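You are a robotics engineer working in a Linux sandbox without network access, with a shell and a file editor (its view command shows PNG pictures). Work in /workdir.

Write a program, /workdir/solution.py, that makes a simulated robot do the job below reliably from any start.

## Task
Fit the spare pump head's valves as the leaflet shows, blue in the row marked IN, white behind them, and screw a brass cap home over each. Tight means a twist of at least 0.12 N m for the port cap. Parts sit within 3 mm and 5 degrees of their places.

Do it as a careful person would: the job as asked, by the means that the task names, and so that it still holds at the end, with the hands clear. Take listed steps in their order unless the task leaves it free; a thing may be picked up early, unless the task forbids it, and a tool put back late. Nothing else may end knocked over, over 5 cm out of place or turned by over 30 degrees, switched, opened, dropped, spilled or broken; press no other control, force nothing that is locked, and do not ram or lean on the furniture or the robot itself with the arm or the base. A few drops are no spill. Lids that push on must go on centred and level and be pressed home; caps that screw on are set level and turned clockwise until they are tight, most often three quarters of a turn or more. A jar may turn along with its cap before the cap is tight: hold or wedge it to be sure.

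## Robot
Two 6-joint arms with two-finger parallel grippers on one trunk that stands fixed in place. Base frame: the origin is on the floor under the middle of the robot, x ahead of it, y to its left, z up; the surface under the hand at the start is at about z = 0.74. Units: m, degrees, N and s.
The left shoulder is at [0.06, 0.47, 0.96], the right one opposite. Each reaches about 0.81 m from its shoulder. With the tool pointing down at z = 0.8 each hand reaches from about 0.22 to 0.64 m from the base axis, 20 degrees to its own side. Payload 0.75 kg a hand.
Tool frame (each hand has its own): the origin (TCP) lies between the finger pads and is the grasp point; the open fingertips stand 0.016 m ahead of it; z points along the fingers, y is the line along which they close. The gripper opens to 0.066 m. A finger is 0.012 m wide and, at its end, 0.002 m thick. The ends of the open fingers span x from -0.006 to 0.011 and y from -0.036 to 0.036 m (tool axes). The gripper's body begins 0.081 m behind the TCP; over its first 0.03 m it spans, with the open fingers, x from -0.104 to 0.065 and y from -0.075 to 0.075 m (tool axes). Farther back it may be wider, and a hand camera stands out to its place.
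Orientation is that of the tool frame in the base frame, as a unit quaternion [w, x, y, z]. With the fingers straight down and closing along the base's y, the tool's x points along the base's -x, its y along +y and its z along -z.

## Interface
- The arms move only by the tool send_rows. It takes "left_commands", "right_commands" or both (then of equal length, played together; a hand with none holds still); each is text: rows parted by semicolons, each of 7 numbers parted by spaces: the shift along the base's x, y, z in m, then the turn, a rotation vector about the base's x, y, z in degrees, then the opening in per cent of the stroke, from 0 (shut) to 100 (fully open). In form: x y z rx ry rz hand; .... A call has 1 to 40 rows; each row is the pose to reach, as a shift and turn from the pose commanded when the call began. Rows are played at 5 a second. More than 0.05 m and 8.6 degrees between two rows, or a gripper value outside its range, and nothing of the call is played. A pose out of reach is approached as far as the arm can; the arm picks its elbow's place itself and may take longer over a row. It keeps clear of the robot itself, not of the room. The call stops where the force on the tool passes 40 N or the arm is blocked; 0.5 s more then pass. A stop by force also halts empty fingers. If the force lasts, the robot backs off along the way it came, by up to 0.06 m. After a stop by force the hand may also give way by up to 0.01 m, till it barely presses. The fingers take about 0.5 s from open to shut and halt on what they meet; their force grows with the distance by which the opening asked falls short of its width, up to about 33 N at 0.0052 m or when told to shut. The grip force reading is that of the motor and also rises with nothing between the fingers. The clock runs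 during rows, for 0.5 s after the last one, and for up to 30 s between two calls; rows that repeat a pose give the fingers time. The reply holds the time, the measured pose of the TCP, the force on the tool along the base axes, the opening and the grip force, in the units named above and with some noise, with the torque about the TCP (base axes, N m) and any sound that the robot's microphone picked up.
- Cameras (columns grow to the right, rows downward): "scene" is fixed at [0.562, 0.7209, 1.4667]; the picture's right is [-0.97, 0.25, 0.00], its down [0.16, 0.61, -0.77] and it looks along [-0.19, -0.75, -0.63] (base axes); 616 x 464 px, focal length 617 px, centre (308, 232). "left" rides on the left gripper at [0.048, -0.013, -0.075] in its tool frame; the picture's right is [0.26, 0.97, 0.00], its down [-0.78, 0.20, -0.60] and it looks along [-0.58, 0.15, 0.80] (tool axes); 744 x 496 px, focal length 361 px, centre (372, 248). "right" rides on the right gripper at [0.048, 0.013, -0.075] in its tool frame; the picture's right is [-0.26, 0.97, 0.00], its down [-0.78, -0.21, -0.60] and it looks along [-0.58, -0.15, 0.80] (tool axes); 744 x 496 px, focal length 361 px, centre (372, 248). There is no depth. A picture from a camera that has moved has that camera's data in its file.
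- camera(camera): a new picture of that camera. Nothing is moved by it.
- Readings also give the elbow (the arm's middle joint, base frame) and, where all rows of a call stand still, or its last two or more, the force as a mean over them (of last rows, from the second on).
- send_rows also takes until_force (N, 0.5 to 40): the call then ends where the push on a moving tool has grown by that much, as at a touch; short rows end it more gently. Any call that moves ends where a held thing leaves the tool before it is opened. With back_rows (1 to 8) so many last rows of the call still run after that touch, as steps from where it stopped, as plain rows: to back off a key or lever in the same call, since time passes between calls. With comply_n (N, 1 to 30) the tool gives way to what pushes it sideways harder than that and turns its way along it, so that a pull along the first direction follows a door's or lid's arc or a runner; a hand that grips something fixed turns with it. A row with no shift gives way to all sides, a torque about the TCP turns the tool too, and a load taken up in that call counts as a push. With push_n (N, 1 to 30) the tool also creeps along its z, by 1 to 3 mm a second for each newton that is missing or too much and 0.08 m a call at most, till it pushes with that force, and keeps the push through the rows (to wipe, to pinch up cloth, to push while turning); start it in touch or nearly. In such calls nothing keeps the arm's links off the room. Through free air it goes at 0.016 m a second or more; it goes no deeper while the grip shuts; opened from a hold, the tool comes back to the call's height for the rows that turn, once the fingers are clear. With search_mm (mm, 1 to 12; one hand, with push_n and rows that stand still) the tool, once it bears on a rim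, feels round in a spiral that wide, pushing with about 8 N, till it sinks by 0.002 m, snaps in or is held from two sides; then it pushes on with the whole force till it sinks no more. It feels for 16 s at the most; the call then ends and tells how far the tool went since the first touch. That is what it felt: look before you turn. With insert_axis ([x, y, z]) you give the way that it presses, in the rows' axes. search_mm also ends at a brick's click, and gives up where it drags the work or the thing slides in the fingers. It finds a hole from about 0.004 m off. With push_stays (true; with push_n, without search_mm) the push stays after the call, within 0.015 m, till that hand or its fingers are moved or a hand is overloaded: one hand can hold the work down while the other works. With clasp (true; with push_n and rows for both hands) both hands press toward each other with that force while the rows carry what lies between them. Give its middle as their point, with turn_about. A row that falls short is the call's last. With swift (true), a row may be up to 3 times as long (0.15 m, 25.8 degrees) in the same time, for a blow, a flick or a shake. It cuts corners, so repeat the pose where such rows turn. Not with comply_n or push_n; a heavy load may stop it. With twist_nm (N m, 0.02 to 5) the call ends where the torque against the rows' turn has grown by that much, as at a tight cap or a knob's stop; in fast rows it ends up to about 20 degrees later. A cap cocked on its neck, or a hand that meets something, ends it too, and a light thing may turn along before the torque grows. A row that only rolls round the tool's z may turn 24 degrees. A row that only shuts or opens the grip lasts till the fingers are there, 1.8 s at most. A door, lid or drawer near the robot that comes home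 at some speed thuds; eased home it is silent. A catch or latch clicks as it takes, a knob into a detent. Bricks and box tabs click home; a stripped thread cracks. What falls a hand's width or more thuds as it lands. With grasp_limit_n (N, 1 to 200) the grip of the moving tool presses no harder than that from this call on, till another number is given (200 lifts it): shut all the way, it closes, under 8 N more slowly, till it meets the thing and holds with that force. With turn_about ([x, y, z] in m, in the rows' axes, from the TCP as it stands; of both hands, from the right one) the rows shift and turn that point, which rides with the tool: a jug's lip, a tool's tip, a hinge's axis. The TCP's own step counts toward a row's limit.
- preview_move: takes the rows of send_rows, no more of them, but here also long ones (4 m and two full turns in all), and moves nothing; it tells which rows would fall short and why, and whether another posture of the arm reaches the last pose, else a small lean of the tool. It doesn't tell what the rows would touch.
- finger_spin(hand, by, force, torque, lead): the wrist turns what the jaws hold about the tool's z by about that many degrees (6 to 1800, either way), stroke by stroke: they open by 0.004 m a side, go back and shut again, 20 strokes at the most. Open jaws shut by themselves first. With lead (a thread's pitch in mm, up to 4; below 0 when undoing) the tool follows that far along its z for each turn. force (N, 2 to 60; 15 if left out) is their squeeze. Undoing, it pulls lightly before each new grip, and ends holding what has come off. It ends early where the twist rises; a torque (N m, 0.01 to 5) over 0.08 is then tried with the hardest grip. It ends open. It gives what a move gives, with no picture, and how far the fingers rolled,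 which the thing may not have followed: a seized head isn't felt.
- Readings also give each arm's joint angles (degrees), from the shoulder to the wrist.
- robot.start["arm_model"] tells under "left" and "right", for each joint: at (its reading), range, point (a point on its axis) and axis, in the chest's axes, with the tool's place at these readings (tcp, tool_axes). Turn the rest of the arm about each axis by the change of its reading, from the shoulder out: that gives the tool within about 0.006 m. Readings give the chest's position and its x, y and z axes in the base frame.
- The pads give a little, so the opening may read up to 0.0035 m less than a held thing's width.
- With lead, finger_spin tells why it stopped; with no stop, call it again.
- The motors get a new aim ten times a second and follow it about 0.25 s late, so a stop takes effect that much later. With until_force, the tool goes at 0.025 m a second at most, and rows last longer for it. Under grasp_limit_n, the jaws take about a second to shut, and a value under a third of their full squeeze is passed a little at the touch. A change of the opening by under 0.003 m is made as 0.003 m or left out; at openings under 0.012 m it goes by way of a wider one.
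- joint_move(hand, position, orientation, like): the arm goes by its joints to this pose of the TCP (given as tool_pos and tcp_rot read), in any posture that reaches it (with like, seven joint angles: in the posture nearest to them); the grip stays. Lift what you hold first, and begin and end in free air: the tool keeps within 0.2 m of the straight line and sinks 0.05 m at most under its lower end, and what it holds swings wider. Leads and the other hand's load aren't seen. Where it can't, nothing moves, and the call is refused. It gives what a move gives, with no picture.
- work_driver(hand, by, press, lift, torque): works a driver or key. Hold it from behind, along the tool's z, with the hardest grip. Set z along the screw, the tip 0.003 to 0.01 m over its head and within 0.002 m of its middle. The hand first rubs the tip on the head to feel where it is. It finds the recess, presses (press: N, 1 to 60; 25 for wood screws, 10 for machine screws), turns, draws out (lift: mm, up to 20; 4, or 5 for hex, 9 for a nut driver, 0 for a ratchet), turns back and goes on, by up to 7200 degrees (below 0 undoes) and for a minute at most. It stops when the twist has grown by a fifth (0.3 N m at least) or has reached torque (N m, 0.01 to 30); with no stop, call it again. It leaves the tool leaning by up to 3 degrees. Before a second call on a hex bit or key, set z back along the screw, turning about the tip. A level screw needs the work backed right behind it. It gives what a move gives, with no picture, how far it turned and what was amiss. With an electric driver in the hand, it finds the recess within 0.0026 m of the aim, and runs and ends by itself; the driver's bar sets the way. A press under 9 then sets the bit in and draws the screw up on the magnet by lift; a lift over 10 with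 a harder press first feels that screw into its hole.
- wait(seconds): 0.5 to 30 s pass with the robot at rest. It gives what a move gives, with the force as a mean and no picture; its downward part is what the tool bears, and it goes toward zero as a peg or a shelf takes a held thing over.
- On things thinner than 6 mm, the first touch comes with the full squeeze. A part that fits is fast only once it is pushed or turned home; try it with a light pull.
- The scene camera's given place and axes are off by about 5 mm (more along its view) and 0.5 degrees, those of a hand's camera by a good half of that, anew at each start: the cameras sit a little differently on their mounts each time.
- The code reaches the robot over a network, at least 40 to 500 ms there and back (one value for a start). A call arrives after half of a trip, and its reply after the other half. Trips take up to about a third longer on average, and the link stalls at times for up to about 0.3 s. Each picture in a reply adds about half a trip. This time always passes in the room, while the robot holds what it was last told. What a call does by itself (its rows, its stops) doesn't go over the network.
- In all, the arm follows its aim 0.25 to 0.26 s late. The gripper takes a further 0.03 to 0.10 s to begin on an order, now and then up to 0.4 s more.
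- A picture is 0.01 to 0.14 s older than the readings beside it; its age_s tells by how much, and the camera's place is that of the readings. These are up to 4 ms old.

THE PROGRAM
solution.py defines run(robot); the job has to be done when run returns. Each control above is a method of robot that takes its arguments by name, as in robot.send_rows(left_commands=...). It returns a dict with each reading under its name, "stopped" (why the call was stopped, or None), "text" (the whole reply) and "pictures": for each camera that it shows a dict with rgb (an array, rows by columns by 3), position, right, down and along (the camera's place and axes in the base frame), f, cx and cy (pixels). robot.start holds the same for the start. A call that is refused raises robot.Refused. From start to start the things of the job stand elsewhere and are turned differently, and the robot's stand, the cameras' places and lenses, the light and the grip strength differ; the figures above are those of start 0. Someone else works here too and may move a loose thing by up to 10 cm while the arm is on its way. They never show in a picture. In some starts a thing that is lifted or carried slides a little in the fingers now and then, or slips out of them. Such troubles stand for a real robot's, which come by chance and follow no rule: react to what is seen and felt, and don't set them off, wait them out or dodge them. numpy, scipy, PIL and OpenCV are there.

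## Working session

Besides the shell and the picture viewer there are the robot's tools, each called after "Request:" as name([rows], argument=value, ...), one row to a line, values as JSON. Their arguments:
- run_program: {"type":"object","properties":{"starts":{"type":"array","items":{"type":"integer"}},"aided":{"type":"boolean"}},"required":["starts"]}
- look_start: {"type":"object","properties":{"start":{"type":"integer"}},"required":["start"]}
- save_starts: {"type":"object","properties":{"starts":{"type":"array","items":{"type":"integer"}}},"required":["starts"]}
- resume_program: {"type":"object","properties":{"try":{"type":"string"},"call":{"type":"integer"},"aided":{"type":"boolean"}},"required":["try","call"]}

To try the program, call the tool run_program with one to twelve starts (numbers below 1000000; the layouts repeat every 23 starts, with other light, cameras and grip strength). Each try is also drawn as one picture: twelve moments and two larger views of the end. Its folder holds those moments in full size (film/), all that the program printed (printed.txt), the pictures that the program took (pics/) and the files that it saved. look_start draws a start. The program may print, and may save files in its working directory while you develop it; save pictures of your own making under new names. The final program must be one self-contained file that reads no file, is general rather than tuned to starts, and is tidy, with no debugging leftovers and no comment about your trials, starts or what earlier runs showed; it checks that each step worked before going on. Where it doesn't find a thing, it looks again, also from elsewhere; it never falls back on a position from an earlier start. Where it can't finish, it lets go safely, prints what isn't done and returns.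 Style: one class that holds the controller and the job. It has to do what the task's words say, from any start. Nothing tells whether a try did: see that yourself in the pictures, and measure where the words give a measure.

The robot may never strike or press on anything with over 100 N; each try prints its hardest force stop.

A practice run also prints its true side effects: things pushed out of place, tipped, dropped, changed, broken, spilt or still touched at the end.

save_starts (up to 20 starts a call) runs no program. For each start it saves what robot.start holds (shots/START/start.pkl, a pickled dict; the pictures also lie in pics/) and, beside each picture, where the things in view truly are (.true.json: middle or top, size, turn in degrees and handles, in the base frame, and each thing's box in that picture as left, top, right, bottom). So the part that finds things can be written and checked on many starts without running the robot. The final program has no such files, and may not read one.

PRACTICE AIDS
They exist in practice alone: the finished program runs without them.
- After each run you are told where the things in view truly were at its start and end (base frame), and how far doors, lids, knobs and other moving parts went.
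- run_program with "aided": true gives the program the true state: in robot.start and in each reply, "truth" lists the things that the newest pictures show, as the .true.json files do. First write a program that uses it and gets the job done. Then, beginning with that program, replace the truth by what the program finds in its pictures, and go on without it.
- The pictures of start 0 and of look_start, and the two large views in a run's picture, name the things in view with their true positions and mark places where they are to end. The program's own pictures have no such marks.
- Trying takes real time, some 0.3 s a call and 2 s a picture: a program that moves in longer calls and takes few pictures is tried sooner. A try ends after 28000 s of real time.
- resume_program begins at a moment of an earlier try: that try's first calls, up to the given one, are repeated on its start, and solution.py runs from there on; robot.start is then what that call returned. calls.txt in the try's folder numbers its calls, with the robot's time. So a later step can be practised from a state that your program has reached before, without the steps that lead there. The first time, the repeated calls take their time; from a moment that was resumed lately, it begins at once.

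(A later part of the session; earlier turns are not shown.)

```bash
cd /workdir; cat dev/p2_job.py | head -560
```

```text
# A part is held at "hold" above its base when it stands and at "waist" when it has fallen. It comes to rest at one
# of the leans in "rests", and "tips" are the greatest leans from which it surely falls to each but the last.
Kind = namedtuple("Kind", "name outline fallen body rests tips radius height hold waist width opening seat")
BLUE = Kind("blue valve", valve_outline, fallen_valve_outline, VALVE_BODY, (0, 100, 180), (28, 146),
            *np.array([10, 26, 20, 17, 13.5, 30, 20]) * MM)
WHITE = BLUE._replace(name="white valve")
CAP = Kind("cap", cap_outline, fallen_cap_outline, CAP_BODY, (0, 57, 108, 180), (26, 66, 122),
           *np.array([15, 22, 15, 8, 21, 37, 33]) * MM)
CAP_RESTS, PITCH, STROKE = 37.8 * MM, 1.5 * MM, 60
TURNING_GRIP = 20
POCKET_EDGE, ASLANT = 28 * MM, 22

JOINTS = [0, 1, 3, 4, 5, 6]
WIDE, SLACK = 66 * MM, 7 * MM
TIP, WRIST = np.array([3, 0, 15.5]) * MM, np.array([0, 0, -0.2])
GAZE = np.array([-0.037, 0, 0.244])
MOUNT = np.array([[0.2561, -0.7757, -0.5767, 0.0482], [0.9667, 0.2055, 0.1528, -0.01274],
                  [0, -0.5966, 0.8026, -0.0746], [0, 0, 0, 1]])
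ROBOT_FRONT = 0.166
SAFE = 0.085
SURVEY = [(-0.03, 0), (-0.12, 0), (0.06, 0), (-0.21, 0), (0.13, 0), (-0.07, -0.12), (0.03, -0.12), (0.03, 0.12),
          (-0.07, 0.12), (-0.17, 0.12), (-0.17, -0.12), (-0.29, 0)]
TILTS, ALL_TILTS = np.arange(0, 52, 3.0)[:, None], np.arange(-39, 58, 3.0)[:, None]
TURNS = np.arange(-150, 151, 5.0)
CELL, CLUTTER_HEIGHT = 3 * MM, 22 * MM
MAP = level_grid(np.arange(-0.42, 0.36, CELL), np.arange(-0.4, 0.26, CELL), 0)
PATIENCE = 12

MODEL_SPREAD = np.r_[np.array([0.7, 1, 1, 2, 2, 3, 1.5, 2, 6, 6, 0.2, 0.2, 0.2]) * RAD, [1 * MM] * 3,
                     0.012, 0.012, 0.003, 1 * RAD, [0.1 * RAD] * 3, [0.4 * MM] * 3]
AIM_SPREAD = np.array([0.7 * RAD] * 3 + [8 * MM] * 3)
LEAD_SPREAD = np.array([0.05, 0.15, 0.1, 0.05, 0.08, 0.05, 0.03, 0.3, 0.2, 0.05, 0.1, 0.03]) * RAD
REST_SPREAD = np.array([0.15 * RAD] * 3 + [0.8 * MM] * 3)


class Setback(Exception):
    """A step did not work out."""


def wrap(angle, period=360):
    return (angle + period / 2) % period - period / 2


def yaw_of(pose):
    return np.degrees(np.arctan2(pose[1, 0], pose[0, 0]))


def lean_of(pose):
    return np.degrees(np.arccos(np.clip(pose[2, 2], -1, 1)))


def standing(point, yaw=0):
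    return frame((0, 0, yaw * RAD), point)


def middle_of(part):
    return apply(part.pose, part.kind.height / 2 * UP)


def near(point, others, distance):
    return any(np.linalg.norm(point[:2] - other[:2]) < distance for other in others)


def tool_axes(heading, tilt):
    """The tool's x, y and z as rows, leaning towards a heading with the jaws level. Arrays broadcast."""
    h, t = np.broadcast_arrays(np.radians(heading), np.radians(tilt))
    y = np.stack([-np.sin(h), np.cos(h), 0 * h], -1)
    z = np.stack([np.sin(t) * np.cos(h), np.sin(t) * np.sin(h), -np.cos(t)], -1)
    return np.stack([np.cross(y, z), y, z], -2)


def tool_pose(point, heading, tilt):
    pose = np.eye(4)
    pose[:3, :3] = tool_axes(heading, tilt).T
    pose[:3, 3] = point - pose[:3, :3] @ TIP
    return pose


def stance_of(pose):
    heading = np.arctan2(-pose[0, 1], pose[1, 1])
    tilt = np.arctan2(pose[:2, 2] @ [np.cos(heading), np.sin(heading)], -pose[2, 2])
    return apply(pose, TIP), heading / RAD, tilt / RAD


def backed_off(point, heading, tilt):
    """The place at travelling height from which the tool comes to a point along its own axis."""
    along = tool_axes(heading, tilt)[..., 2, :]
    return point + along * (SAFE - point[2]) / along[..., 2:]


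def line(a, b, pace=0.03, swing=7.6):
    """Poses in even steps from a, which is left out, to b."""
    turn, shift = twist_of(inv(a) @ b)[:3], b[:3, 3] - a[:3, 3]
    count = int(max(np.linalg.norm(shift) / pace, np.linalg.norm(turn) / (swing * RAD))) + 1
    return [frame(shift=shift * share) @ a @ frame(turn * share) for share in np.arange(1, count + 1) / count]


def hand_points(opening):
    """Points on the outside of the fingers, the camera and the gripper's body, in the tool's frame."""
    finger = np.array([[-1.8, 0, 15.5], [7.9, 0, 15.5], [-1.8, 2.5, 15.5], [7.9, 2.5, 15.5], [-7, 9, 0], [11, 9, 0],
                       [-13, 15, -15], [14, 15, -15], [-19, 22, -32], [18, 22, -32], [-29, 25, -58], [31, 25, -58]])
    body = np.array([[62, 8, -64], [62, 24, -64], [70, 24, -81], [32, 78, -76], [-32, 78, -76], [30, 75, -125],
                     [-30, 75, -125], [-104, 25, -76], [-108, 25, -111]])
    half = np.vstack([finger * MM + [0, opening / 2, 0], body * MM])
    return np.vstack([half, half * [1, -1, 1]])


def excess(value, easy, limit):
    """Nothing up to an easy value, then a cost that grows steeply and is 1 at the limit."""
    return np.maximum((value - easy) / (limit - easy), 0) ** 4


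def on_plate(points, margin=0.0):
    return (np.abs(points[..., :2]) < PLATE + margin).all(-1)


def behind_head(points, eye):
    """Which points of a grid the pump head, with all its caps on, may hide from the eye."""
    hidden = [behind(points.reshape(-1, 3), eye, port, 26 * MM, 0, 56 * MM) for port in PORTS]
    return np.any(hidden, 0).reshape(points.shape[:-1]) | on_plate(points, 5 * MM)


def cell_of(points):
    """The rows and columns of the map in which points lie."""
    index = np.clip(np.round((points[..., :2] - MAP[0, 0, :2]) / CELL), 0, np.array(MAP.shape[1::-1]) - 1).astype(int)
    return index[..., 1], index[..., 0]


def morph(mask, operation, radius):
    disc = cv2.getStructuringElement(cv2.MORPH_ELLIPSE, (2 * round(radius / CELL) + 1,) * 2)
    return cv2.morphologyEx(mask.astype(np.uint8), operation, disc) > 0


def bench_colour(view):
    """The usual logarithmic colour of the bench around the head, or None where too little of it shows."""
    points = level_grid(np.arange(-0.25, 0.22, 3 * MM), np.arange(-0.24, 0.1, 3 * MM), 0)
    colour, shown = colours_at(view, points)
    shown &= ~on_plate(points, 0.02)
    return np.median(colour[shown], 0) if shown.sum() > 200 else None


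def tints(colour, bench):
    """Where colours look like each kind of part, and where like the bench (None)."""
    red, green, blue = np.moveaxis(colour - bench, -1, 0)
    warmth = red - blue
    return {None: (np.abs(warmth) < 0.11) & (red < 0.4), BLUE: warmth < -0.2,
            WHITE: (warmth > 0.12) & (warmth < 0.45) & (green > -0.3),
            CAP: (warmth > 0.45) & (green - blue > warmth / 2)}


def colour_masks(view, points, bench):
    """The tints of a grid of points, and which of the points are shown."""
    colour, shown = colours_at(view, points)
    return {kind: mask & shown for kind, mask in tints(colour, bench).items()}, shown


def blobs(view, bench):
    """Score, kind and place of each small patch on the bench whose colour is that of a valve or a cap."""
    cell = 1.5 * MM
    points = level_grid(np.arange(-0.42, 0.36, cell), np.arange(-0.4, 0.26, cell), 14 * MM)
    masks, shown = colour_masks(view, points, bench)
    rho = np.hypot(*np.mgrid[-22:23, -22:23]) * cell
    found = []
    for kind in (BLUE, WHITE, CAP):
        disc, ring = rho < 0.9 * kind.radius, np.abs(rho - kind.radius - 11 * MM) < 3 * MM
        inside = masked_mean(masks[kind], disc)
        around = masked_mean(masks[None], ring) / (masked_mean(shown, ring) + 0.01)
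        score = cv2.GaussianBlur(inside * around, (0, 0), 2)
        peaks = (score == ndimage.maximum_filter(score, 19)) & (inside > 0.35) & (around > 0.45)
        found += [(value, kind, point) for value, point in zip(score[peaks], points[peaks])]
    return found


def blobs_on_head(view, before, bench, filled):
    """Like blobs, for what lies loose on the head and was not there in an earlier view from the same place."""
    cell = 1.5 * MM
    points = level_grid(np.arange(-0.13, 0.13, cell), np.arange(-0.11, 0.11, cell), 34 * MM)
    (colour, shown), (earlier, known) = colours_at(view, points), colours_at(before, points)
    change = cv2.GaussianBlur(colour - earlier, (0, 0), 1.5)
    fresh = shown & known & (np.abs(change - np.median(change, (0, 1))).max(2) > 0.2)
    for port, kind in filled.items():
        fresh &= ~behind(points.reshape(-1, 3), view.pose[:3, 3], PORTS[port], kind.radius + 3 * MM, 34 * MM,
                         kind.seat + kind.height + 4 * MM).reshape(fresh.shape)
    masks, found = tints(colour, bench), []
    for kind in (BLUE, WHITE, CAP):
        score = cv2.GaussianBlur((masks[kind] & fresh).astype(np.float32), (0, 0), 0.5 * kind.radius / cell)
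        peaks = (score == ndimage.maximum_filter(score, 19)) & (score > 0.25)
        found += [(value, kind, point) for value, point in zip(score[peaks], points[peaks])]
    return found


def looks_like(view, bench, kind, place):
    """Whether a part that stands here would have its own colour and the bench around it."""
    steps = np.arange(-0.06, 0.06, 1.5 * MM)
    points = level_grid(place[0] + steps, place[1] + steps, 0)
    masks, shown = colour_masks(view, points, bench)
    core, body, halo = (behind(points.reshape(-1, 3), view.pose[:3, 3], place, kind.radius + grow, 0,
                               kind.height + grow).reshape(shown.shape) for grow in (-3 * MM, 2 * MM, 7 * MM))
    brassy = kind is WHITE and masks[CAP][body].mean() > 0.1
    return masks[kind][core].mean() > 0.35 and masks[None][halo & ~body].mean() > 0.45 and not brassy


def plain_top(view, bench, kind, pose):
    """Whether the top of a valve at this pose shows as an even disc of that valve's colour."""
    steps = np.arange(-4, 5) * MM
    colour, shown = colours_at(view, apply(pose, level_grid(steps, steps, kind.height)))
    return shown.sum() > 30 and colour[shown][:, 1].std() < 0.1 and tints(colour[shown].mean(0), bench)[kind]


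def hide_fitted(view, kind, ports):
    """Mark the parts of a kind that sit in these ports as hidden, so that none is taken for a loose one."""
    body = [(kind.radius / MM + 1.5, RIM / MM - 3, (kind.seat + kind.height) / MM + 1)]
    for port in ports:
        points = surface(body, inv(view.pose) @ standing(PORTS[port]))[0]
        if points[:, 2].min() > 0.02:
            cv2.fillConvexPoly(view.hidden, cv2.convexHull(np.round(project(view, points)).astype(np.int32)), 1)


def likely_poses(kind, point, eye):
    """The ways in which a part may lie on the bench or on the head, if its middle is seen towards a point."""
    for height in np.array([12, 21, 34, 48]) * MM:
        middle = point + (eye - point) * (height - point[2]) / (eye[2] - point[2])
        on_head = range(0, 181, 20) if on_plate(middle, 10 * MM) else ()
        for lean in kind.rests if height < 15 * MM else on_head:
            for heading in range(0, 360 if lean % 180 else 60, 15):
                yield standing(middle, heading) @ frame((0, lean * RAD, 0)) @ standing(-kind.height / 2 * UP, 30)


def size_up(view, bench, kind, point):
    """Find a part near a point, however it lies. The fit's cover tells how much of its colour it explains."""
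    cell, reach = 0.7 * MM, 18
    crop = close_up(view, point, 56, cell)
    masks, glare = tints(crop.log, bench), crop.log.min(2) > 5.4
    tint = (np.where(masks[kind], 1, 0.6 * glare - 0.2) - 0.8 * masks[None]) * (crop.hidden == 0)
    tint = (tint / (np.pi * (kind.radius / cell) ** 2)).astype(np.float32)
    maps = np.pad(oriented_edges(crop.log.mean(2)) * (crop.hidden == 0), ((0, 0), (reach, reach), (reach, reach)))
    maps = np.lib.stride_tricks.sliding_window_view(maps, (2 * reach + 1,) * 2, (1, 2))
    found = []
    for pose in likely_poses(kind, point, view.pose[:3, 3]):
        pose = inv(view.pose) @ pose
        _, _, uv, normal = in_picture(crop, kind.fallen(inv(pose)[:3, 3]), pose)
        if len(uv) >= 40:
            u, v = np.round(uv).astype(int).T
            shape = silhouette(crop, kind.body, pose)[reach:-reach, reach:-reach]
            votes = cv2.matchTemplate(tint, shape, cv2.TM_CCORR) + 2.5 * maps[direction_bin(normal), v, u].mean(0)
            peak = np.array(np.unravel_index(votes.argmax(), votes.shape))[::-1] - reach
            found.append((votes.max(), frame(shift=np.r_[peak * pose[2, 3] / crop.f, 0]) @ pose))
    fits = [SimpleNamespace(pose=standing(point), share=0, cover=0)]
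    for _, pose in sorted(found, key=lambda item: -item[0])[:12]:
        for spin in (0, 30) if kind is CAP else (0,):
            fit = fit_outline(view, kind.fallen, pose @ standing(0 * UP, spin), [8 * RAD] * 3 + [3 * MM] * 3)
            cover = (silhouette(crop, kind.body, fit.pose) * tint).sum()
            fits.append(SimpleNamespace(pose=view.pose @ fit.pose, share=fit.share * (fit.count > 80), cover=cover))
    return max(fits, key=lambda fit: fit.share + 0.5 * fit.cover)


class PumpHeadJob:
    """The controller of both arms and the job that it does."""

    def __init__(self, robot):
        self.robot = robot
        self.reply = robot.start
        self.head = standing(BENCH_HEIGHT * UP)
        self.leaflet = (0, None, None)
        self.vote = 0
        self.first_views = []
        self.seen, self.bare = np.zeros((2, *MAP.shape[:2]), bool)
        self.ground, self.clearance = self.bare, np.ones(MAP.shape[:2])
        self.parts = []
        self.doubted = []
        self.filled = {}
        self.tight = set()
        self.pending = None
        self.patience = PATIENCE
        self.arms = [self.make_arm("left", 1), self.make_arm("right", -1)]
        self.busy = None

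    # ---- The arms' model

    def make_arm(self, name, side):
        start = self.robot.start
        model = start["arm_model"][name]
        chest, tool = np.eye(4), np.eye(4)
        chest[:3] = np.vstack([start["chest axes"], start["chest position"]]).T
        tool[:3] = np.vstack([model["tool_axes"], model["tcp"]]).T
        axes = np.array(model["axis"])[JOINTS] @ chest[:3, :3].T
        points = apply(chest, np.array(model["point"])[JOINTS])
        mount = np.diag([1, side, 1, 1]) @ MOUNT @ np.diag([side, 1, 1, 1])
        arm = SimpleNamespace(
            name=name, side=side, zero=np.radians(model["at"])[JOINTS], points=points,
            axes=axes / np.linalg.norm(axes, axis=1, keepdims=True), tool=nudge(twist_of(chest @ tool)),
            links=np.linalg.norm(np.diff(points[[1, 2, 4]], axis=0), axis=1), mount=nudge(twist_of(mount)),
            errors=np.zeros(26), doubt=np.diag(MODEL_SPREAD ** 2), sighted=False,
            leads=np.zeros(12), lead_doubt=np.diag(np.r_[AIM_SPREAD, LEAD_SPREAD] ** 2), opening=WIDE, held=None,
            load=None, taken=None, bench=None)
        self.read(arm)
        arm.aim = arm.reading
        return arm

    @staticmethod
    def chain(arm, q):
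        """The tool's pose in the base frame at these joint angles, with the joints' axes and a point on each."""
        pose, axes, points = np.eye(4), [], []
        for axis, point, angle in zip(arm.axes, arm.points, q - arm.zero):
            axes.append(pose[:3, :3] @ axis)
            points.append(pose[:3, :3] @ point + pose[:3, 3])
            joint = frame(axis * angle)
            joint[:3, 3] = point - joint[:3, :3] @ point
            pose = pose @ joint
        return pose @ arm.tool, np.array(axes), np.array(points)

    def levers(self, arm, q):
        """The lever of the hand's weight about each joint."""
        pose, axes, points = self.chain(arm, q)
        arms = apply(pose, [0, 0, -0.1]) - points
        return arms[:, 0] * axes[:, 1] - arms[:, 1] * axes[:, 0]

    def jacobian(self, arm, q):
        """The tool's turn and shift in its own axes for each joint."""
        pose, axes, points = self.chain(arm, q)
        return np.hstack([axes @ pose[:3, :3], np.cross(axes, pose[:3, 3] - points) @ pose[:3, :3]]).T

    def true_pose(self, arm, q=None, errors=None):
        """Where the tool truly is when the motors read q.

        The errors are: six joint offsets, four joints' bending under weight, the tool's own offset, the head's
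        shift and turn, and a remainder that holds only near the last sighting.
        """
        q = arm.q if q is None else q
        e = arm.errors if errors is None else errors
        bent = q + e[:6] + np.r_[0, e[6:10], 0] * self.levers(arm, q)
        head = self.head @ frame((0, 0, e[19]), e[16:19])
        return inv(head) @ self.chain(arm, bent)[0] @ nudge(e[10:16] + e[20:26])

    def solve(self, arm, pose, q):
        """The motor readings near q that put the tool truly at a pose."""
        for _ in range(30):
            miss = twist_of(inv(self.true_pose(arm, q)) @ pose)
            if np.abs(miss).max() < 2e-5:
                return q
            jacobian = self.jacobian(arm, q + arm.errors[:6])
            step = np.linalg.solve(jacobian.T @ jacobian + 1e-6 * np.eye(6), jacobian.T @ miss)
            q = q + step / max(1, np.abs(step).max() / 0.3)
        raise Setback("a pose is out of reach")

    def read(self, arm):
        """Take over the last reply's readings; the tool's pose sharpens the rounded joint angles."""
        def reading(key):
            return np.array(self.reply[f"{arm.name}_{key}"], float)

        w, *vector = reading("tcp_rot")
        sine = np.linalg.norm(vector)
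        arm.reading = frame(np.array(vector) * 2 * np.arctan2(sine, w) / sine, reading("tool_pos"))
        q = np.radians(reading("joint angles"))[JOINTS]
        weight = 1 / np.array([0.06 * RAD] * 3 + [0.06 * MM] * 3)
        jacobian = self.jacobian(arm, q) * weight[:, None]
        miss = twist_of(inv(self.chain(arm, q)[0]) @ arm.reading) * weight
        arm.q = q + np.linalg.solve(jacobian.T @ jacobian + np.eye(6) / (0.03 * RAD) ** 2, jacobian.T @ miss)
        arm.width = float(reading("grip_width"))

    # ---- Moving

    def lead(self, arm, q, way):
        """How far each joint's aim has to lie beyond it to move it one way (1 or -1) or to hold it (0)."""
        lever = self.levers(arm, q)
        sag = np.array([0, 2.65, 1.15, 0, 1.0, 0]) * lever
        friction = np.array([0.16, 0.45, 0.25, 0.12, 0.27, 0.2]) + np.array([0, 1.37, 0.35, 0, 0, 0]) * np.abs(lever)
        return (way * friction - sag) * RAD + way * arm.leads[:6] + arm.leads[6:]

    def learn_leads(self, arm, q, way):
        """Correct the believed aim, friction and sag by how far from q a free move has ended."""
        jacobian = self.jacobian(arm, q)
        jacobian[3:] = arm.reading[:3, :3] @ jacobian[3:]
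        slope, idle = np.hstack([np.eye(6), jacobian * way, jacobian]), jacobian * (way == 0) * RAD
        arm.lead_doubt[6:, 6:] += np.diag((0.1 * LEAD_SPREAD) ** 2)
        doubt = slope @ arm.lead_doubt @ slope.T + np.diag(REST_SPREAD ** 2) + idle @ idle.T
        miss = jacobian @ (q - arm.q)
        doubt *= max(1, miss @ np.linalg.solve(doubt, miss) / 15)
        gain = arm.lead_doubt @ slope.T @ np.linalg.inv(doubt)
        change = gain @ miss
        arm.aim = frame(shift=-change[3:6]) @ arm.aim @ frame(-change[:3])
        arm.leads += change[6:]
        arm.lead_doubt -= gain @ slope @ arm.lead_doubt

    def send(self, arm, aims, opening, **options):
        """Set the jaws, then play commanded poses. Returns why the robot stopped, or None."""
        rows = [arm.aim] if opening != arm.opening or not aims else []
        rows += [pose for a, b in zip([arm.aim] + aims, aims) for pose in line(a, b, 0.048, 8.5)]
        arm.opening = opening
        for first in range(0, len(rows), 40):
            batch = rows[first:first + 40]
            numbers = [(*pose[:3, 3] - arm.aim[:3, 3], *twist_of(pose @ inv(arm.aim))[:3] / RAD, 100 * opening / WIDE)
                       for pose in batch]
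            text = ";".join(" ".join(f"{number:.5f}" for number in row) for row in numbers)
            self.reply = self.robot.send_rows(**{f"{arm.name}_commands": text}, **options)
            self.read(arm)
            arm.aim = batch[-1]
            stop = self.reply["stopped"] or ("out of reach" if "out of reach" in self.reply["text"] else None)
            if stop:
                arm.aim = self.chain(arm, arm.q + self.lead(arm, arm.q, 0))[0]
                arm.lead_doubt[:6, :6] += np.diag(AIM_SPREAD ** 2)
                return stop
        return None

    def follow(self, arm, poses, opening=None, touching=False, **options):
        """Take the tool through true poses, leading each joint by its friction and sag."""
        q, way, aims = arm.q, np.zeros(6), []
        for pose in poses:
            goal = self.solve(arm, pose, q)
            q, way = goal, np.sign(goal - q) * (np.abs(goal - q) > 0.02 * RAD)
            aims.append(self.chain(arm, q + self.lead(arm, q, way))[0])
        stop = self.send(arm, aims, arm.opening if opening is None else opening, **options)
        if not touching:
            if stop:
                raise Setback(f"the {arm.name} arm was stopped: {stop}")
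            self.learn_leads(arm, q, way)
        return stop

    def move(self, arm, pose, pace=0.03, **options):
        return self.follow(arm, line(self.true_pose(arm), pose, pace), **options)

    def settle(self, arm, pose, across=1.2 * MM, upright=1.5 * MM):
        """Move to a pose, again and again until the fingertips rest close enough to it."""
        for _ in range(6):
            miss = apply(self.true_pose(arm), TIP) - apply(pose, TIP)
            turn = np.linalg.norm(twist_of(inv(self.true_pose(arm)) @ pose)[:3])
            if np.hypot(*miss[:2]) < across and abs(miss[2]) < upright and turn < 1 * RAD:
                return
            self.move(arm, pose, 0.015)

    def grip(self, arm, opening, **options):
        self.send(arm, [], opening, **options)

    def travel(self, arm, point, heading, tilt, opening=None):
        """Rise clear of everything and cross over to a stance, by way of stances that the arm finds easy."""
        now = self.true_pose(arm)
        ends = []
        for place, turn, lean in (stance_of(now), (point, heading, tilt)):
            bearing = self.bearing(arm, place)
            ends.append(np.r_[place[:2], max(place[2], SAFE), bearing + wrap(turn - bearing), lean])
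        span = ends[1] - ends[0]
        count = int(max(np.linalg.norm(span[:3]) / 0.029, np.linalg.norm(span[3:]) / 7)) + 2
        pulls, leans, turns = np.ix_(np.arange(0, 0.16, 0.025), np.arange(-24, 25, 3.0), np.arange(-30, 31, 3.0))
        detour = (pulls / 0.04) ** 2 + (turns ** 2 + leans ** 2) / 20 ** 2
        marks = [now, frame(shift=ends[0][:3] - apply(now, TIP)) @ now]
        for *place, turn, lean in np.linspace(*ends, count)[1:-1]:
            places = place + pulls[..., None] * tool_axes(self.bearing(arm, place), 0)[0]
            cost = self.strain(arm, places, turn + turns, lean + leans) + detour
            i, j, k = np.unravel_index(cost.argmin(), cost.shape)
            marks.append(tool_pose(places[i, 0, 0], turn + turns[0, 0, k], lean + leans[0, j, 0]))
        marks += [tool_pose(ends[1][:3], heading, tilt), tool_pose(point, heading, tilt)]
        steps = [(a, b) for a, b in zip(marks, marks[1:]) if not np.allclose(a, b, atol=1e-4)]
        self.follow(arm, [pose for a, b in steps for pose in line(a, b)], opening)

    def park(self, arm):
        place = apply(inv(self.head), [0.28, 0.33 * arm.side, BENCH_HEIGHT + 0.3])
        self.travel(arm, place, -25 * arm.side - yaw_of(self.head), 0)

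    def use(self, arm):
        """Give the bench to one arm and take the other out of its way."""
        if self.busy is not None and self.busy is not arm:
            self.park(self.busy)
        self.busy = arm
        for spot in SURVEY:
            if arm.sighted and arm.bench is not None:
                return
            self.gaze(arm, *spot)
        raise Setback(f"the {arm.name} hand's camera does not find the pump head")

    # ---- Choosing stances

    def base_of(self, arm):
        """The base frame's pose in the head's frame, as this arm has found it."""
        return inv(self.head @ frame((0, 0, arm.errors[19]), arm.errors[16:19]))

    def bearing(self, arm, point):
        away = apply(self.head, point) - arm.points[1]
        return np.degrees(np.arctan2(away[1], away[0])) - yaw_of(self.head)

    def obstacles(self, point):
        """Everything on the bench but what is at the given point, as upright cylinders: x, y, radius and top."""
        tops = [self.filled[i].seat + self.filled[i].height if i in self.filled else RIM for i in range(6)]
        things = [(*port[:2], 19 * MM, RIM) for port in PORTS] + [(*p[:2], 13 * MM, top) for p, top in zip(PORTS, tops)]
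        for part in self.parts:
            (x, y, z), margin = middle_of(part), 0 if part.ready else 4 * MM
            things.append((x, y, part.kind.radius + margin, z + part.kind.height / 2 + margin))
        for x, y in itertools.product((-MM, MM), repeat=2):
            things += [(74 * x, 25 * y, 14 * MM, 32 * MM), (24 * x, 8 * y, 15 * MM, 37 * MM),
                       (85 * x, 57 * y, 8 * MM, 13 * MM)]
        things = np.array(things)
        distance = np.linalg.norm(things[:, :2] - point[:2], axis=1)
        return things[(distance > 12 * MM) & (distance < max(0.16, np.sort(distance)[3]))]

    def strain(self, arm, point, heading, tilt, opening=None):
        """How hard stances are for an arm; 1 is about the most that will do. With an opening, obstacles count."""
        base, axes = self.base_of(arm), tool_axes(heading, tilt)
        wrist = point + (WRIST - TIP) @ axes
        span = wrist - apply(base, arm.points[1])
        (upper, fore), reach = arm.links, np.linalg.norm(span, axis=-1)
        slope = np.arcsin(span[..., 2] / reach)
        upper_rise = slope + np.arccos(np.clip((upper ** 2 + reach ** 2 - fore ** 2) / (2 * upper * reach), -1, 1))
        fore_rise = slope - np.arccos(np.clip((fore ** 2 + reach ** 2 - upper ** 2) / (2 * fore * reach), -1, 1))
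        turn, lean = np.radians(heading) - np.arctan2(span[..., 1], span[..., 0]), np.radians(tilt)
        ahead, aside, down = np.sin(lean) * np.cos(turn), np.sin(lean) * np.sin(turn), np.cos(lean)
        pitch = np.arccos(np.clip(ahead * np.cos(fore_rise) - down * np.sin(fore_rise), -1, 1))
        roll = np.arctan2(np.abs(aside), ahead * np.sin(fore_rise) + down * np.cos(fore_rise))
        cost = (excess(reach, 0.555, 0.592) + excess(upper_rise / RAD, 18, 10.5) + excess(pitch / RAD, 35, 18)
                + excess(pitch / RAD, 100, 120) + excess(roll / RAD, 50, 100))
        shape = hand_points(WIDE if opening is None else opening)
        hand = point[..., None, :] + (shape - TIP) @ axes
        front = np.where(hand[..., 2] > 0.09, apply(inv(base), hand)[..., 0], 1).min(-1)
        front = np.minimum(front, apply(inv(base), wrist + 0.01 * axes[..., 2, :])[..., 0] - 0.042)
        cost += excess(front - ROBOT_FRONT, 0.025, 0.003)
        _, normal, distance = self.leaflet
        if normal is not None:
            gap = np.maximum(distance + 0.33 * hand[..., 2] - hand @ normal, hand[..., 2] - 0.28)
            cost += excess(gap.min(-1), 0.03, 0.008)
        if opening is not None:
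            x, y, radius, top = self.obstacles(point).T
            gaps, low = hand[..., 2] + 0.2 * np.maximum(shape[:, 2] + 0.03, 0), hand[..., 2] < 0.07
            px, py, pz = hand[low].T
            things = np.maximum(np.hypot(px[:, None] - x, py[:, None] - y) - radius, pz[:, None] - top).min(-1)
            clutter = np.maximum(self.clearance[cell_of(hand[low])], pz - CLUTTER_HEIGHT)
            gaps[low] = np.minimum(gaps[low], np.minimum(things, clutter))
            cost += excess(gaps.min(-1), 12 * MM, 2 * MM)
        return cost

    def reach_in(self, arm, point, heading, tilt, opening):
        """The strain of coming down to a point along the tool's axis."""
        above = self.strain(arm, backed_off(point, heading, tilt), heading, tilt)
        return self.strain(arm, point, heading, tilt, opening) + 0.5 * above

    def variation(self):
        """0 while all goes well and then 1 and -1 in turn, so that what has failed is tried in another way."""
        return wrap(PATIENCE - self.patience, 3)

    def easiest(self, arm, point, cost_of):
        """For each tilt, the least cost at a point and the heading that has it."""
        headings = self.bearing(arm, point) + TURNS
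        cost = cost_of(headings) + 0.1 * (TURNS / 90 - 0.4 * self.variation()) ** 2
        return cost.min(1), headings[cost.argmin(1)]

    def pick_stances(self, arm, part):
        point = part.pose[:3, 3] + part.kind.hold * UP

        def cost_of(headings):
            off_flats = (part.kind is CAP) * wrap(headings - yaw_of(part.pose), 60)
            return self.reach_in(arm, point, headings, TILTS, part.kind.opening) + (off_flats / 15) ** 2
        return self.easiest(arm, point, cost_of)

    def place_stances(self, arm, kind, port):
        """For a cap the heading is the middle of its strokes."""
        point = PORTS[port] + (kind.seat + kind.hold + 4 * MM * (kind is not CAP)) * UP
        turns = (-STROKE / 2, 0, STROKE / 2) if kind is CAP else (0,)
        return self.easiest(arm, point, lambda headings: np.max(
            [self.strain(arm, point, headings + turn, TILTS, kind.opening) for turn in turns], 0))

    def stance_cost(self, arm):
```

```bash
cd /workdir; sed -n 560,900p dev/p2_job.py
```

```text
    def stance_cost(self, arm):
        """What speaks against each tilt, and against the arm that stands farther from the head."""
        return 0.2 * ((TILTS[:, 0] - 18 - 6 * self.variation()) / 15) ** 2 + 0.4 * (arm is not self.arms[0])

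    def plan_at(self, kind, port):
        """The easiest way to work at a port without bringing a part to it."""
        plans = []
        for arm in self.arms:
            costs, headings = self.place_stances(arm, kind, port)
            plans += [SimpleNamespace(arm=arm, kind=kind, port=port, tilt=tilt, place=heading, cost=cost)
                      for tilt, heading, cost in zip(TILTS[:, 0], headings, costs + self.stance_cost(arm))]
        return min(plans, key=lambda plan: plan.cost)

    def plan(self, kind, ports):
        """Pair the loose parts of a kind with the ports. Returns a transfer for each pair."""
        parts = [part for part in self.parts if part.kind is kind]
        costs, plans = np.full((len(ports), len(parts)), np.inf), {}
        for arm in self.arms:
            picks = [self.pick_stances(arm, part) for part in parts]
            places = [self.place_stances(arm, kind, port) for port in ports]
            for (i, place), (j, pick) in itertools.product(enumerate(places), enumerate(picks)):
                cost = place[0] + pick[0] + self.stance_cost(arm)
                k = cost.argmin()
                if cost[k] < costs[i, j]:
                    costs[i, j] = cost[k]
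                    plans[i, j] = SimpleNamespace(arm=arm, kind=kind, part=parts[j], port=ports[i], level=k,
                                                  tilt=TILTS[k, 0], pick=pick[1][k], place=place[1][k], cost=cost[k])
        return [plans[pair] for pair in zip(*optimize.linear_sum_assignment(np.minimum(costs, 1e3) ** 2))]

    def free_spots(self, arm):
        """A few places on the bare bench that have room round them and are in easy reach."""
        room = ndimage.distance_transform_edt(np.pad(self.bare & self.ground, 1))[1:-1, 1:-1] * CELL
        for part in self.parts:
            room = np.minimum(room, np.linalg.norm((MAP - middle_of(part))[..., :2], axis=-1) - part.kind.radius)
        own, main = (np.linalg.norm((MAP - apply(self.base_of(each), each.points[1]))[..., :2], axis=-1)
                     for each in (arm, self.arms[0]))
        worth = np.minimum(room, 0.025 + room / 4) - 0.08 * np.abs(own - 0.47) - np.maximum(main - 0.6, 0)
        spots = []
        for _ in range(6):
            spots.append(MAP[np.unravel_index(worth.argmax(), worth.shape)])
            worth[np.linalg.norm(MAP - spots[-1], axis=-1) < 0.05] = -np.inf
        return [spot for spot in spots if room[cell_of(spot)] > 0.028] or spots[:1]

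    def landings(self, arm, kind, pitches):
        """The best way to stand a part on the bench, for each pitch that it may have while the tool is upright.

        A part that cannot be stood up in one go is left lying across the arm's reach, which suits the next go.
        Returns the costs and the stances.
        """
        spots = self.free_spots(arm)
        headings = np.array([self.bearing(arm, spot) + TURNS for spot in spots])
        strain = np.array([self.reach_in(arm, spot + (kind.waist - 2 * MM) * UP, turns, ALL_TILTS, kind.opening + SLACK)
                           for spot, turns in zip(spots, headings)])
        pitch = wrap(np.reshape(pitches, (-1, 1, 1, 1)) - ALL_TILTS)
        rest = np.digitize(np.abs(pitch), kind.tips)
        cost = (2 * strain + 0.1 * (TURNS / 90) ** 2 + (ALL_TILTS / 70) ** 2
                + ((np.abs(pitch) - np.take(kind.rests, rest)) / np.where(rest, 60, 25)) ** 2
                + (rest > 0) * (2.5 + 1.5 * rest + np.cos(TURNS * RAD) ** 2))
        cost = cost.reshape(len(pitch), -1)
        best = zip(*np.unravel_index(cost.argmin(1), strain.shape))
        return cost.min(1), [(spots[i], headings[i, k], ALL_TILTS[j, 0]) for i, j, k in best]

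    def plan_shift(self, part):
        """The best way to take a part, however it lies, so as to stand it on a free spot."""
        return min((self.shift_with(arm, part) for arm in self.arms), key=lambda plan: plan.cost)

    def shift_with(self, arm, part):
        kind, waist = part.kind, apply(part.pose, part.kind.waist * UP)
        headings = self.bearing(arm, waist) + TURNS
        backwards, aside, down = (tool_axes(headings, 0) @ part.pose[:3, 2]).T
        strain = self.reach_in(arm, waist - 2 * MM * UP, headings, ALL_TILTS, kind.opening + SLACK)
        pitches = np.round(np.arctan2(-backwards, -down) / RAD / 3) * 3 + ALL_TILTS
        choices = np.unique(pitches)
        cost = (2 * strain + (aside / (9 * RAD)) ** 2 + 0.1 * (TURNS / 90) ** 2 + (ALL_TILTS / 70) ** 2
                + self.landings(arm, kind, choices)[0][np.searchsorted(choices, pitches)])
        i, j = np.unravel_index(cost.argmin(), cost.shape)
        return SimpleNamespace(arm=arm, heading=headings[j], tilt=ALL_TILTS[i, 0], strain=strain[i, j],
                               cost=cost[i, j] + 0.8 * (arm is not self.arms[0]))

    # ---- Looking

    def look(self, arm):
        """A picture from an arm's camera, placed in the head's frame."""
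        view = make_view(self.robot.camera(camera=arm.name)["pictures"][arm.name])
        hide_fingers(view, arm.mount, arm.width)
        view.pose = self.true_pose(arm) @ arm.mount
        return view

    @staticmethod
    def fit_mount(arm, picture):
        """Find how the hand's camera sits from the fingers' outline. Returns whether the outline fits well."""
        view, edges, spread = make_view(picture), finger_outline(arm.width), [0.15 * RAD] * 3 + [3 * MM] * 3
        fits = []
        for depth in np.array([-6, -3, 0, 3, 6]) * MM:
            fit = search_outline(view, lambda eye: edges, frame(shift=depth * UP) @ inv(arm.mount), spread, 40)
            fits.append(fit_outline(view, lambda eye: edges, inv(arm.mount), spread, fit.pose, (3, 2, 1, 1)))
        fit = max(fits, key=lambda fit: fit.score)
        if fit.share > 0.6:
            arm.mount = inv(fit.pose)
        return fit.share > 0.85

    def sight_head(self, arm, view):
        """Measure the head in a hand camera's picture and correct the arm's model and the view's pose by it."""
        def seen(errors):
            return inv(self.true_pose(arm, errors=errors) @ arm.mount)

        def outline(eye):
            return head_outline(eye, [port for port, kind in self.filled.items() if kind is CAP])

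        errors, doubt = np.r_[arm.errors[:20], np.zeros(6)], np.diag(MODEL_SPREAD ** 2)
        doubt[:20, :20] = arm.doubt[:20, :20]
        guess = seen(errors)
        slope = np.array([twist_of(inv(guess) @ seen(errors + e * 1e-5)) for e in np.eye(26)]).T / 1e-5
        spread = 2 * np.sqrt(np.diag(slope @ doubt @ slope.T)) + ([0.2 * RAD] * 3 + [1 * MM] * 3)
        if arm.sighted:
            fit = search_outline(view, outline, guess, spread, 16)
        else:
            rough = find_head(view, self.head @ inv(guess), self.head[2, 3]).pose
            fit = fit_outline(view, outline, rough @ standing(0 * UP, 180 * ((inv(guess) @ rough)[0, 0] < 0)), spread)
        if fit.share < 0.45 or fit.count < (100 if arm.sighted else 300):
            return False
        noise = np.linalg.inv(fit.info + np.eye(6)) + np.diag([0.03 * RAD] * 3 + [0.1 * MM] * 3) ** 2
        gain = doubt @ slope.T @ np.linalg.inv(slope @ doubt @ slope.T + noise)
        change = np.zeros(26)
        for _ in range(3):
            change = gain @ (twist_of(inv(seen(errors + change)) @ fit.pose) + slope @ change)
        arm.errors, arm.doubt, arm.sighted = errors + change, doubt - gain @ slope @ doubt, True
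        view.pose = inv(seen(arm.errors))
        return True

    def observe(self, arm):
        """A picture from an arm's camera, with the arm's model corrected by it where it shows the head."""
        view = self.look(arm)
        self.sight_head(arm, view)
        return view

    @staticmethod
    def measure(view, outline, pose, spread, reach, yaws=(0,)):
        """Fit a part near a pose. spread is in degrees and millimetres. The fit's pose is in the head's frame."""
        spread = np.array(spread) * ([RAD] * 3 + [MM] * 3)
        fit = max((search_outline(view, outline, inv(view.pose) @ pose @ standing(0 * UP, yaw), spread, reach)
                   for yaw in yaws), key=lambda fit: fit.score)
        fit.pose = view.pose @ fit.pose
        fit.share *= fit.count > 40
        return fit

    def measure_about(self, view, outline, pose, pivot, spread, reach):
        """Like measure, with the spread given in the frame of a pivot."""
        local = inv(pivot) @ pose
        fit = self.measure(view, reframed(outline, local), pivot, spread, reach)
        fit.pose = fit.pose @ local
        return fit

    def locate_head(self):
        """Find the head roughly with the scene camera, or else with a hand's camera."""
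        for arm in [None] + self.arms:
            view = make_view(self.robot.camera(camera="scene")["pictures"]["scene"]) if arm is None else self.look(arm)
            camera = view.pose if arm is None else self.head @ view.pose
            fit = find_head(view, camera, BENCH_HEIGHT)
            if fit.share > 0.45 and fit.count > 200:
                pose = camera @ fit.pose
                self.head = standing([*pose[:2, 3], BENCH_HEIGHT], yaw_of(pose) + 180 * (pose[:2, 1] @ pose[:2, 3] < 0))
                return
        raise Setback("the pump head is not to be seen")

    def before_leaflet(self, points):
        _, normal, distance = self.leaflet
        return normal is None or points @ normal < distance + 3 * MM

    def chart(self, view, bench):
        """Note where the bench is bare, where it is ground that parts may lie on, and how far any clutter is."""
        masks, shown = colour_masks(view, MAP, bench)
        shown &= ~behind_head(MAP, view.pose[:3, 3])
        self.seen = self.seen | shown
        self.bare = self.bare | morph(morph(masks[None] & shown, cv2.MORPH_CLOSE, CELL), cv2.MORPH_OPEN, 2 * CELL)
        self.ground = morph(self.bare | on_plate(MAP), cv2.MORPH_CLOSE, 20 * MM)
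        self.ground &= self.before_leaflet(MAP)
        clutter = morph(self.seen & ~self.ground & self.before_leaflet(MAP), cv2.MORPH_OPEN, 9 * MM)
        self.clearance = ndimage.distance_transform_edt(~clutter) * CELL

    def scan(self, view, bench):
        """Add the upright parts that a view shows to those known. Returns the patches that remain unexplained."""
        unexplained = []
        for score, kind, point in blobs(view, bench):
            known = [middle_of(part) for part in self.parts if part.kind is kind or not part.ready]
            if near(point, known, 14 * MM) or on_plate(point) or not self.before_leaflet(point):
                continue
            fit = self.measure(view, kind.outline, standing(point * [1, 1, 0]), [0.5, 0.5, 10, 6, 6, 1.5], 8,
                               (0, 20, 40) if kind is CAP else (0,))
            place = fit.pose[:3, 3]
            unsure = behind_head(point[None], view.pose[:3, 3])[0] and self.filled or near(place, self.doubted, 12 * MM)
            if fit.share > 0.5 and not unsure and looks_like(view, bench, kind, place):
                self.parts = [part for part in self.parts if not near(place, [middle_of(part)], 18 * MM)]
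                self.parts.append(SimpleNamespace(kind=kind, pose=standing(place, yaw_of(fit.pose)), ready=True))
            else:
                unexplained.append((score, kind, point))
        return unexplained

    def gaze(self, arm, along, across):
        """Look from well above at a spot that lies so far beyond and beside the head, as seen from the shoulder."""
        spot = apply(standing(0 * UP, self.bearing(arm, 0 * UP)), [along, across, 0])
        heading = self.bearing(arm, spot)
        points = spot - (GAZE - TIP) @ tool_axes(heading, TILTS[:, 0])
        k = (self.strain(arm, points, heading, TILTS[:, 0]) + 0.2 * (TILTS[:, 0] / 20) ** 2).argmin()
        self.travel(arm, points[k], heading, TILTS[k, 0], WIDE)
        view = self.observe(arm)
        if (bench := bench_colour(view)) is not None:
            arm.bench = bench
        return view

    def hover(self, point):
        """Bring a hand's camera close above a point. Returns the arm, or None where neither gets there."""
        stances = []
        for arm in self.arms:
            cost, headings = self.easiest(arm, point, lambda turns: self.strain(
                arm, backed_off(point, turns, TILTS), turns, TILTS) + 0.2 * (TILTS / 20) ** 2)
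            k = cost.argmin()
            stances.append((cost[k] + (arm is not self.busy), arm, headings[k], TILTS[k, 0]))
        cost, arm, heading, tilt = min(stances, key=lambda stance: stance[0])
        if cost > 4:
            return None
        self.use(arm)
        self.travel(arm, backed_off(point, heading, tilt), heading, tilt, WIDE)
        return arm

    def examine(self, arm, view, part):
        """Find out from a close view how a part lies. Forgets the part where it is not there."""
        kind, eye = part.kind, view.pose[:3, 3]
        hide_fitted(view, kind, [port for port, fitted in self.filled.items() if fitted is kind])
        fit = size_up(view, arm.bench, kind, middle_of(part))
        self.parts = [other for other in self.parts if other is not part]
        foot_up = kind is not CAP and lean_of(fit.pose) > 150 and fit.share > 0.58
        if fit.share < (0.48 if on_plate(fit.pose[:3, 3]) else 0.43) or fit.cover < 0.15 and not foot_up:
            self.doubted.append(middle_of(part))
            return False
        part.pose, low = fit.pose, surface(kind.body, fit.pose)[..., 2].min()
        if low < (4 * MM if on_plate(middle_of(part)) else 9 * MM):
            sight = middle_of(part) - eye
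            part.pose, low = frame(shift=-sight * low / sight[2]) @ part.pose, 0
        part.ready = low == 0 and lean_of(part.pose) < 20
        if part.ready:
            part.pose = standing(middle_of(part) * [1, 1, 0], yaw_of(part.pose))
        self.parts = [other for other in self.parts if not near(middle_of(part), [middle_of(other)], 12 * MM)] + [part]
        return True

    def follow_up(self, patches, visited):
        """Look closely at unexplained patches for as long as parts of their colour are missing."""
        for _, kind, point in sorted(patches, key=lambda patch: -patch[0]):
            taken = visited + [middle_of(part) for part in self.parts]
            if kind in self.missing() and self.ground[cell_of(point)] and not near(point, taken, 16 * MM):
                visited.append(point)
                if arm := self.hover(point):
                    part = SimpleNamespace(kind=kind, pose=standing(point - kind.height / 2 * UP), ready=False)
                    self.examine(arm, self.observe(arm), part)

    def missing(self):
        """The kinds of which fewer loose parts are known than are still needed."""
        return [kind for kind, ports in self.jobs_left() if sum(part.kind is kind for part in self.parts) < len(ports)]

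    def row(self, kind):
        """The ports for a kind of part, in the order of work."""
        if kind is CAP:
            return [3, 4, 5, 0, 1, 2]
        return [0, 1, 2] if (kind is BLUE) == (self.vote > 0) else [3, 4, 5]

    def survey(self):
        """Look the bench over, from one place after another, for the labels, the leaflet and the loose parts."""
        arm, patches, again = self.arms[0], [], len(self.first_views) == 3
        visited = list(self.doubted) if self.patience > PATIENCE - 4 else []
        self.parts = [part for part in self.parts if not part.ready]
        self.seen, self.bare = np.zeros((2, *MAP.shape[:2]), bool)
        for count, spot in enumerate(SURVEY):
            self.use(arm)
            view = self.gaze(arm, *np.add(spot, (count > 2) * 0.03 * self.variation()))
            if not self.filled:
                self.vote += label_vote(view)
            if count == len(self.first_views) < 3:
                self.first_views.append(view)
                self.leaflet = max(self.leaflet, leaflet_foot(view), key=lambda foot: foot[0])
            elif count < len(self.first_views):
                patches += blobs_on_head(view, self.first_views[count], arm.bench, self.filled)
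            self.chart(view, arm.bench)
            patches += self.scan(view, arm.bench)
            if count >= 3 and again:
                self.follow_up(patches, visited)
            if count >= 2 and abs(self.vote) > 0.5 and not self.missing():
                return
        if abs(self.vote) < 0.2:
            raise Setback("the labels IN and OUT cannot be read")

    def prepare(self):
        for arm in self.arms:
            self.park(arm)
            if not self.fit_mount(arm, self.robot.start["pictures"][arm.name]):
                self.fit_mount(arm, self.robot.camera(camera=arm.name)["pictures"][arm.name])
        self.locate_head()
        self.arms.sort(key=lambda arm: np.linalg.norm(arm.points[1] - self.head[:3, 3]))

    # ---- Taking parts and putting them down

    def refind(self, view, part, doubt, reach, least=0.36, yaws=(0,), height=1.0):
        """Look for an upright part where it should stand and note its place anew. Returns whether it is there."""
        fit = self.measure(view, part.kind.outline, part.pose, [0.5, 0.5, 8, doubt, doubt, height], reach,
                           yaws if part.kind is CAP else (0,))
        if fit.share > least:
            part.pose = standing(fit.pose[:3, 3], yaw_of(fit.pose))
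        return fit.share > least

    def take(self, arm, part):
        """Note that a part is in the jaws and how it sits there."""
        self.parts = [other for other in self.parts if other is not part]
        arm.load, arm.held = part, inv(self.true_pose(arm)) @ part.pose
        arm.taken = (arm.width, arm.held)

    def fetch(self, plan):
        """Take an upright part from the bench."""
        arm, part, kind, tilt = plan.arm, plan.part, plan.kind, plan.tilt

        def grasp():
            part.pose[2, 3] = 0
            return part.pose[:3, 3] + kind.hold * UP

        self.use(arm)
        self.travel(arm, backed_off(grasp(), plan.pick, tilt), plan.pick, tilt, kind.opening)
        view = self.observe(arm)
        if not (self.refind(view, part, 6, 30, 0.6, (0, 20, 40)) or self.examine(arm, view, part) and part.ready):
            raise Setback(f"a {kind.name} does not stand where it did")
        self.scan(view, arm.bench)
        heading = self.pick_stances(arm, part)[1][plan.level]
        if abs(heading - plan.pick) > 12:
            self.travel(arm, backed_off(grasp(), heading, tilt), heading, tilt)
        self.move(arm, tool_pose(grasp() + 3 * MM * UP, heading, tilt), 0.02)
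        if not self.refind(self.observe(arm), part, 3, 16):
            raise Setback(f"a {kind.name} has moved")
        self.settle(arm, tool_pose(part.pose[:3, 3] + kind.hold * UP, heading, tilt), upright=1 * MM)
        self.grip(arm, 0, grasp_limit_n=200)
        part.pose = standing(part.pose[:3, 3], heading)
        if abs(arm.width - kind.width) > 2.5 * MM or not self.refind(self.observe(arm), part, 3, 12, height=0.5):
            raise Setback(f"the jaws did not close squarely on a {kind.name}")
        self.take(arm, part)
```

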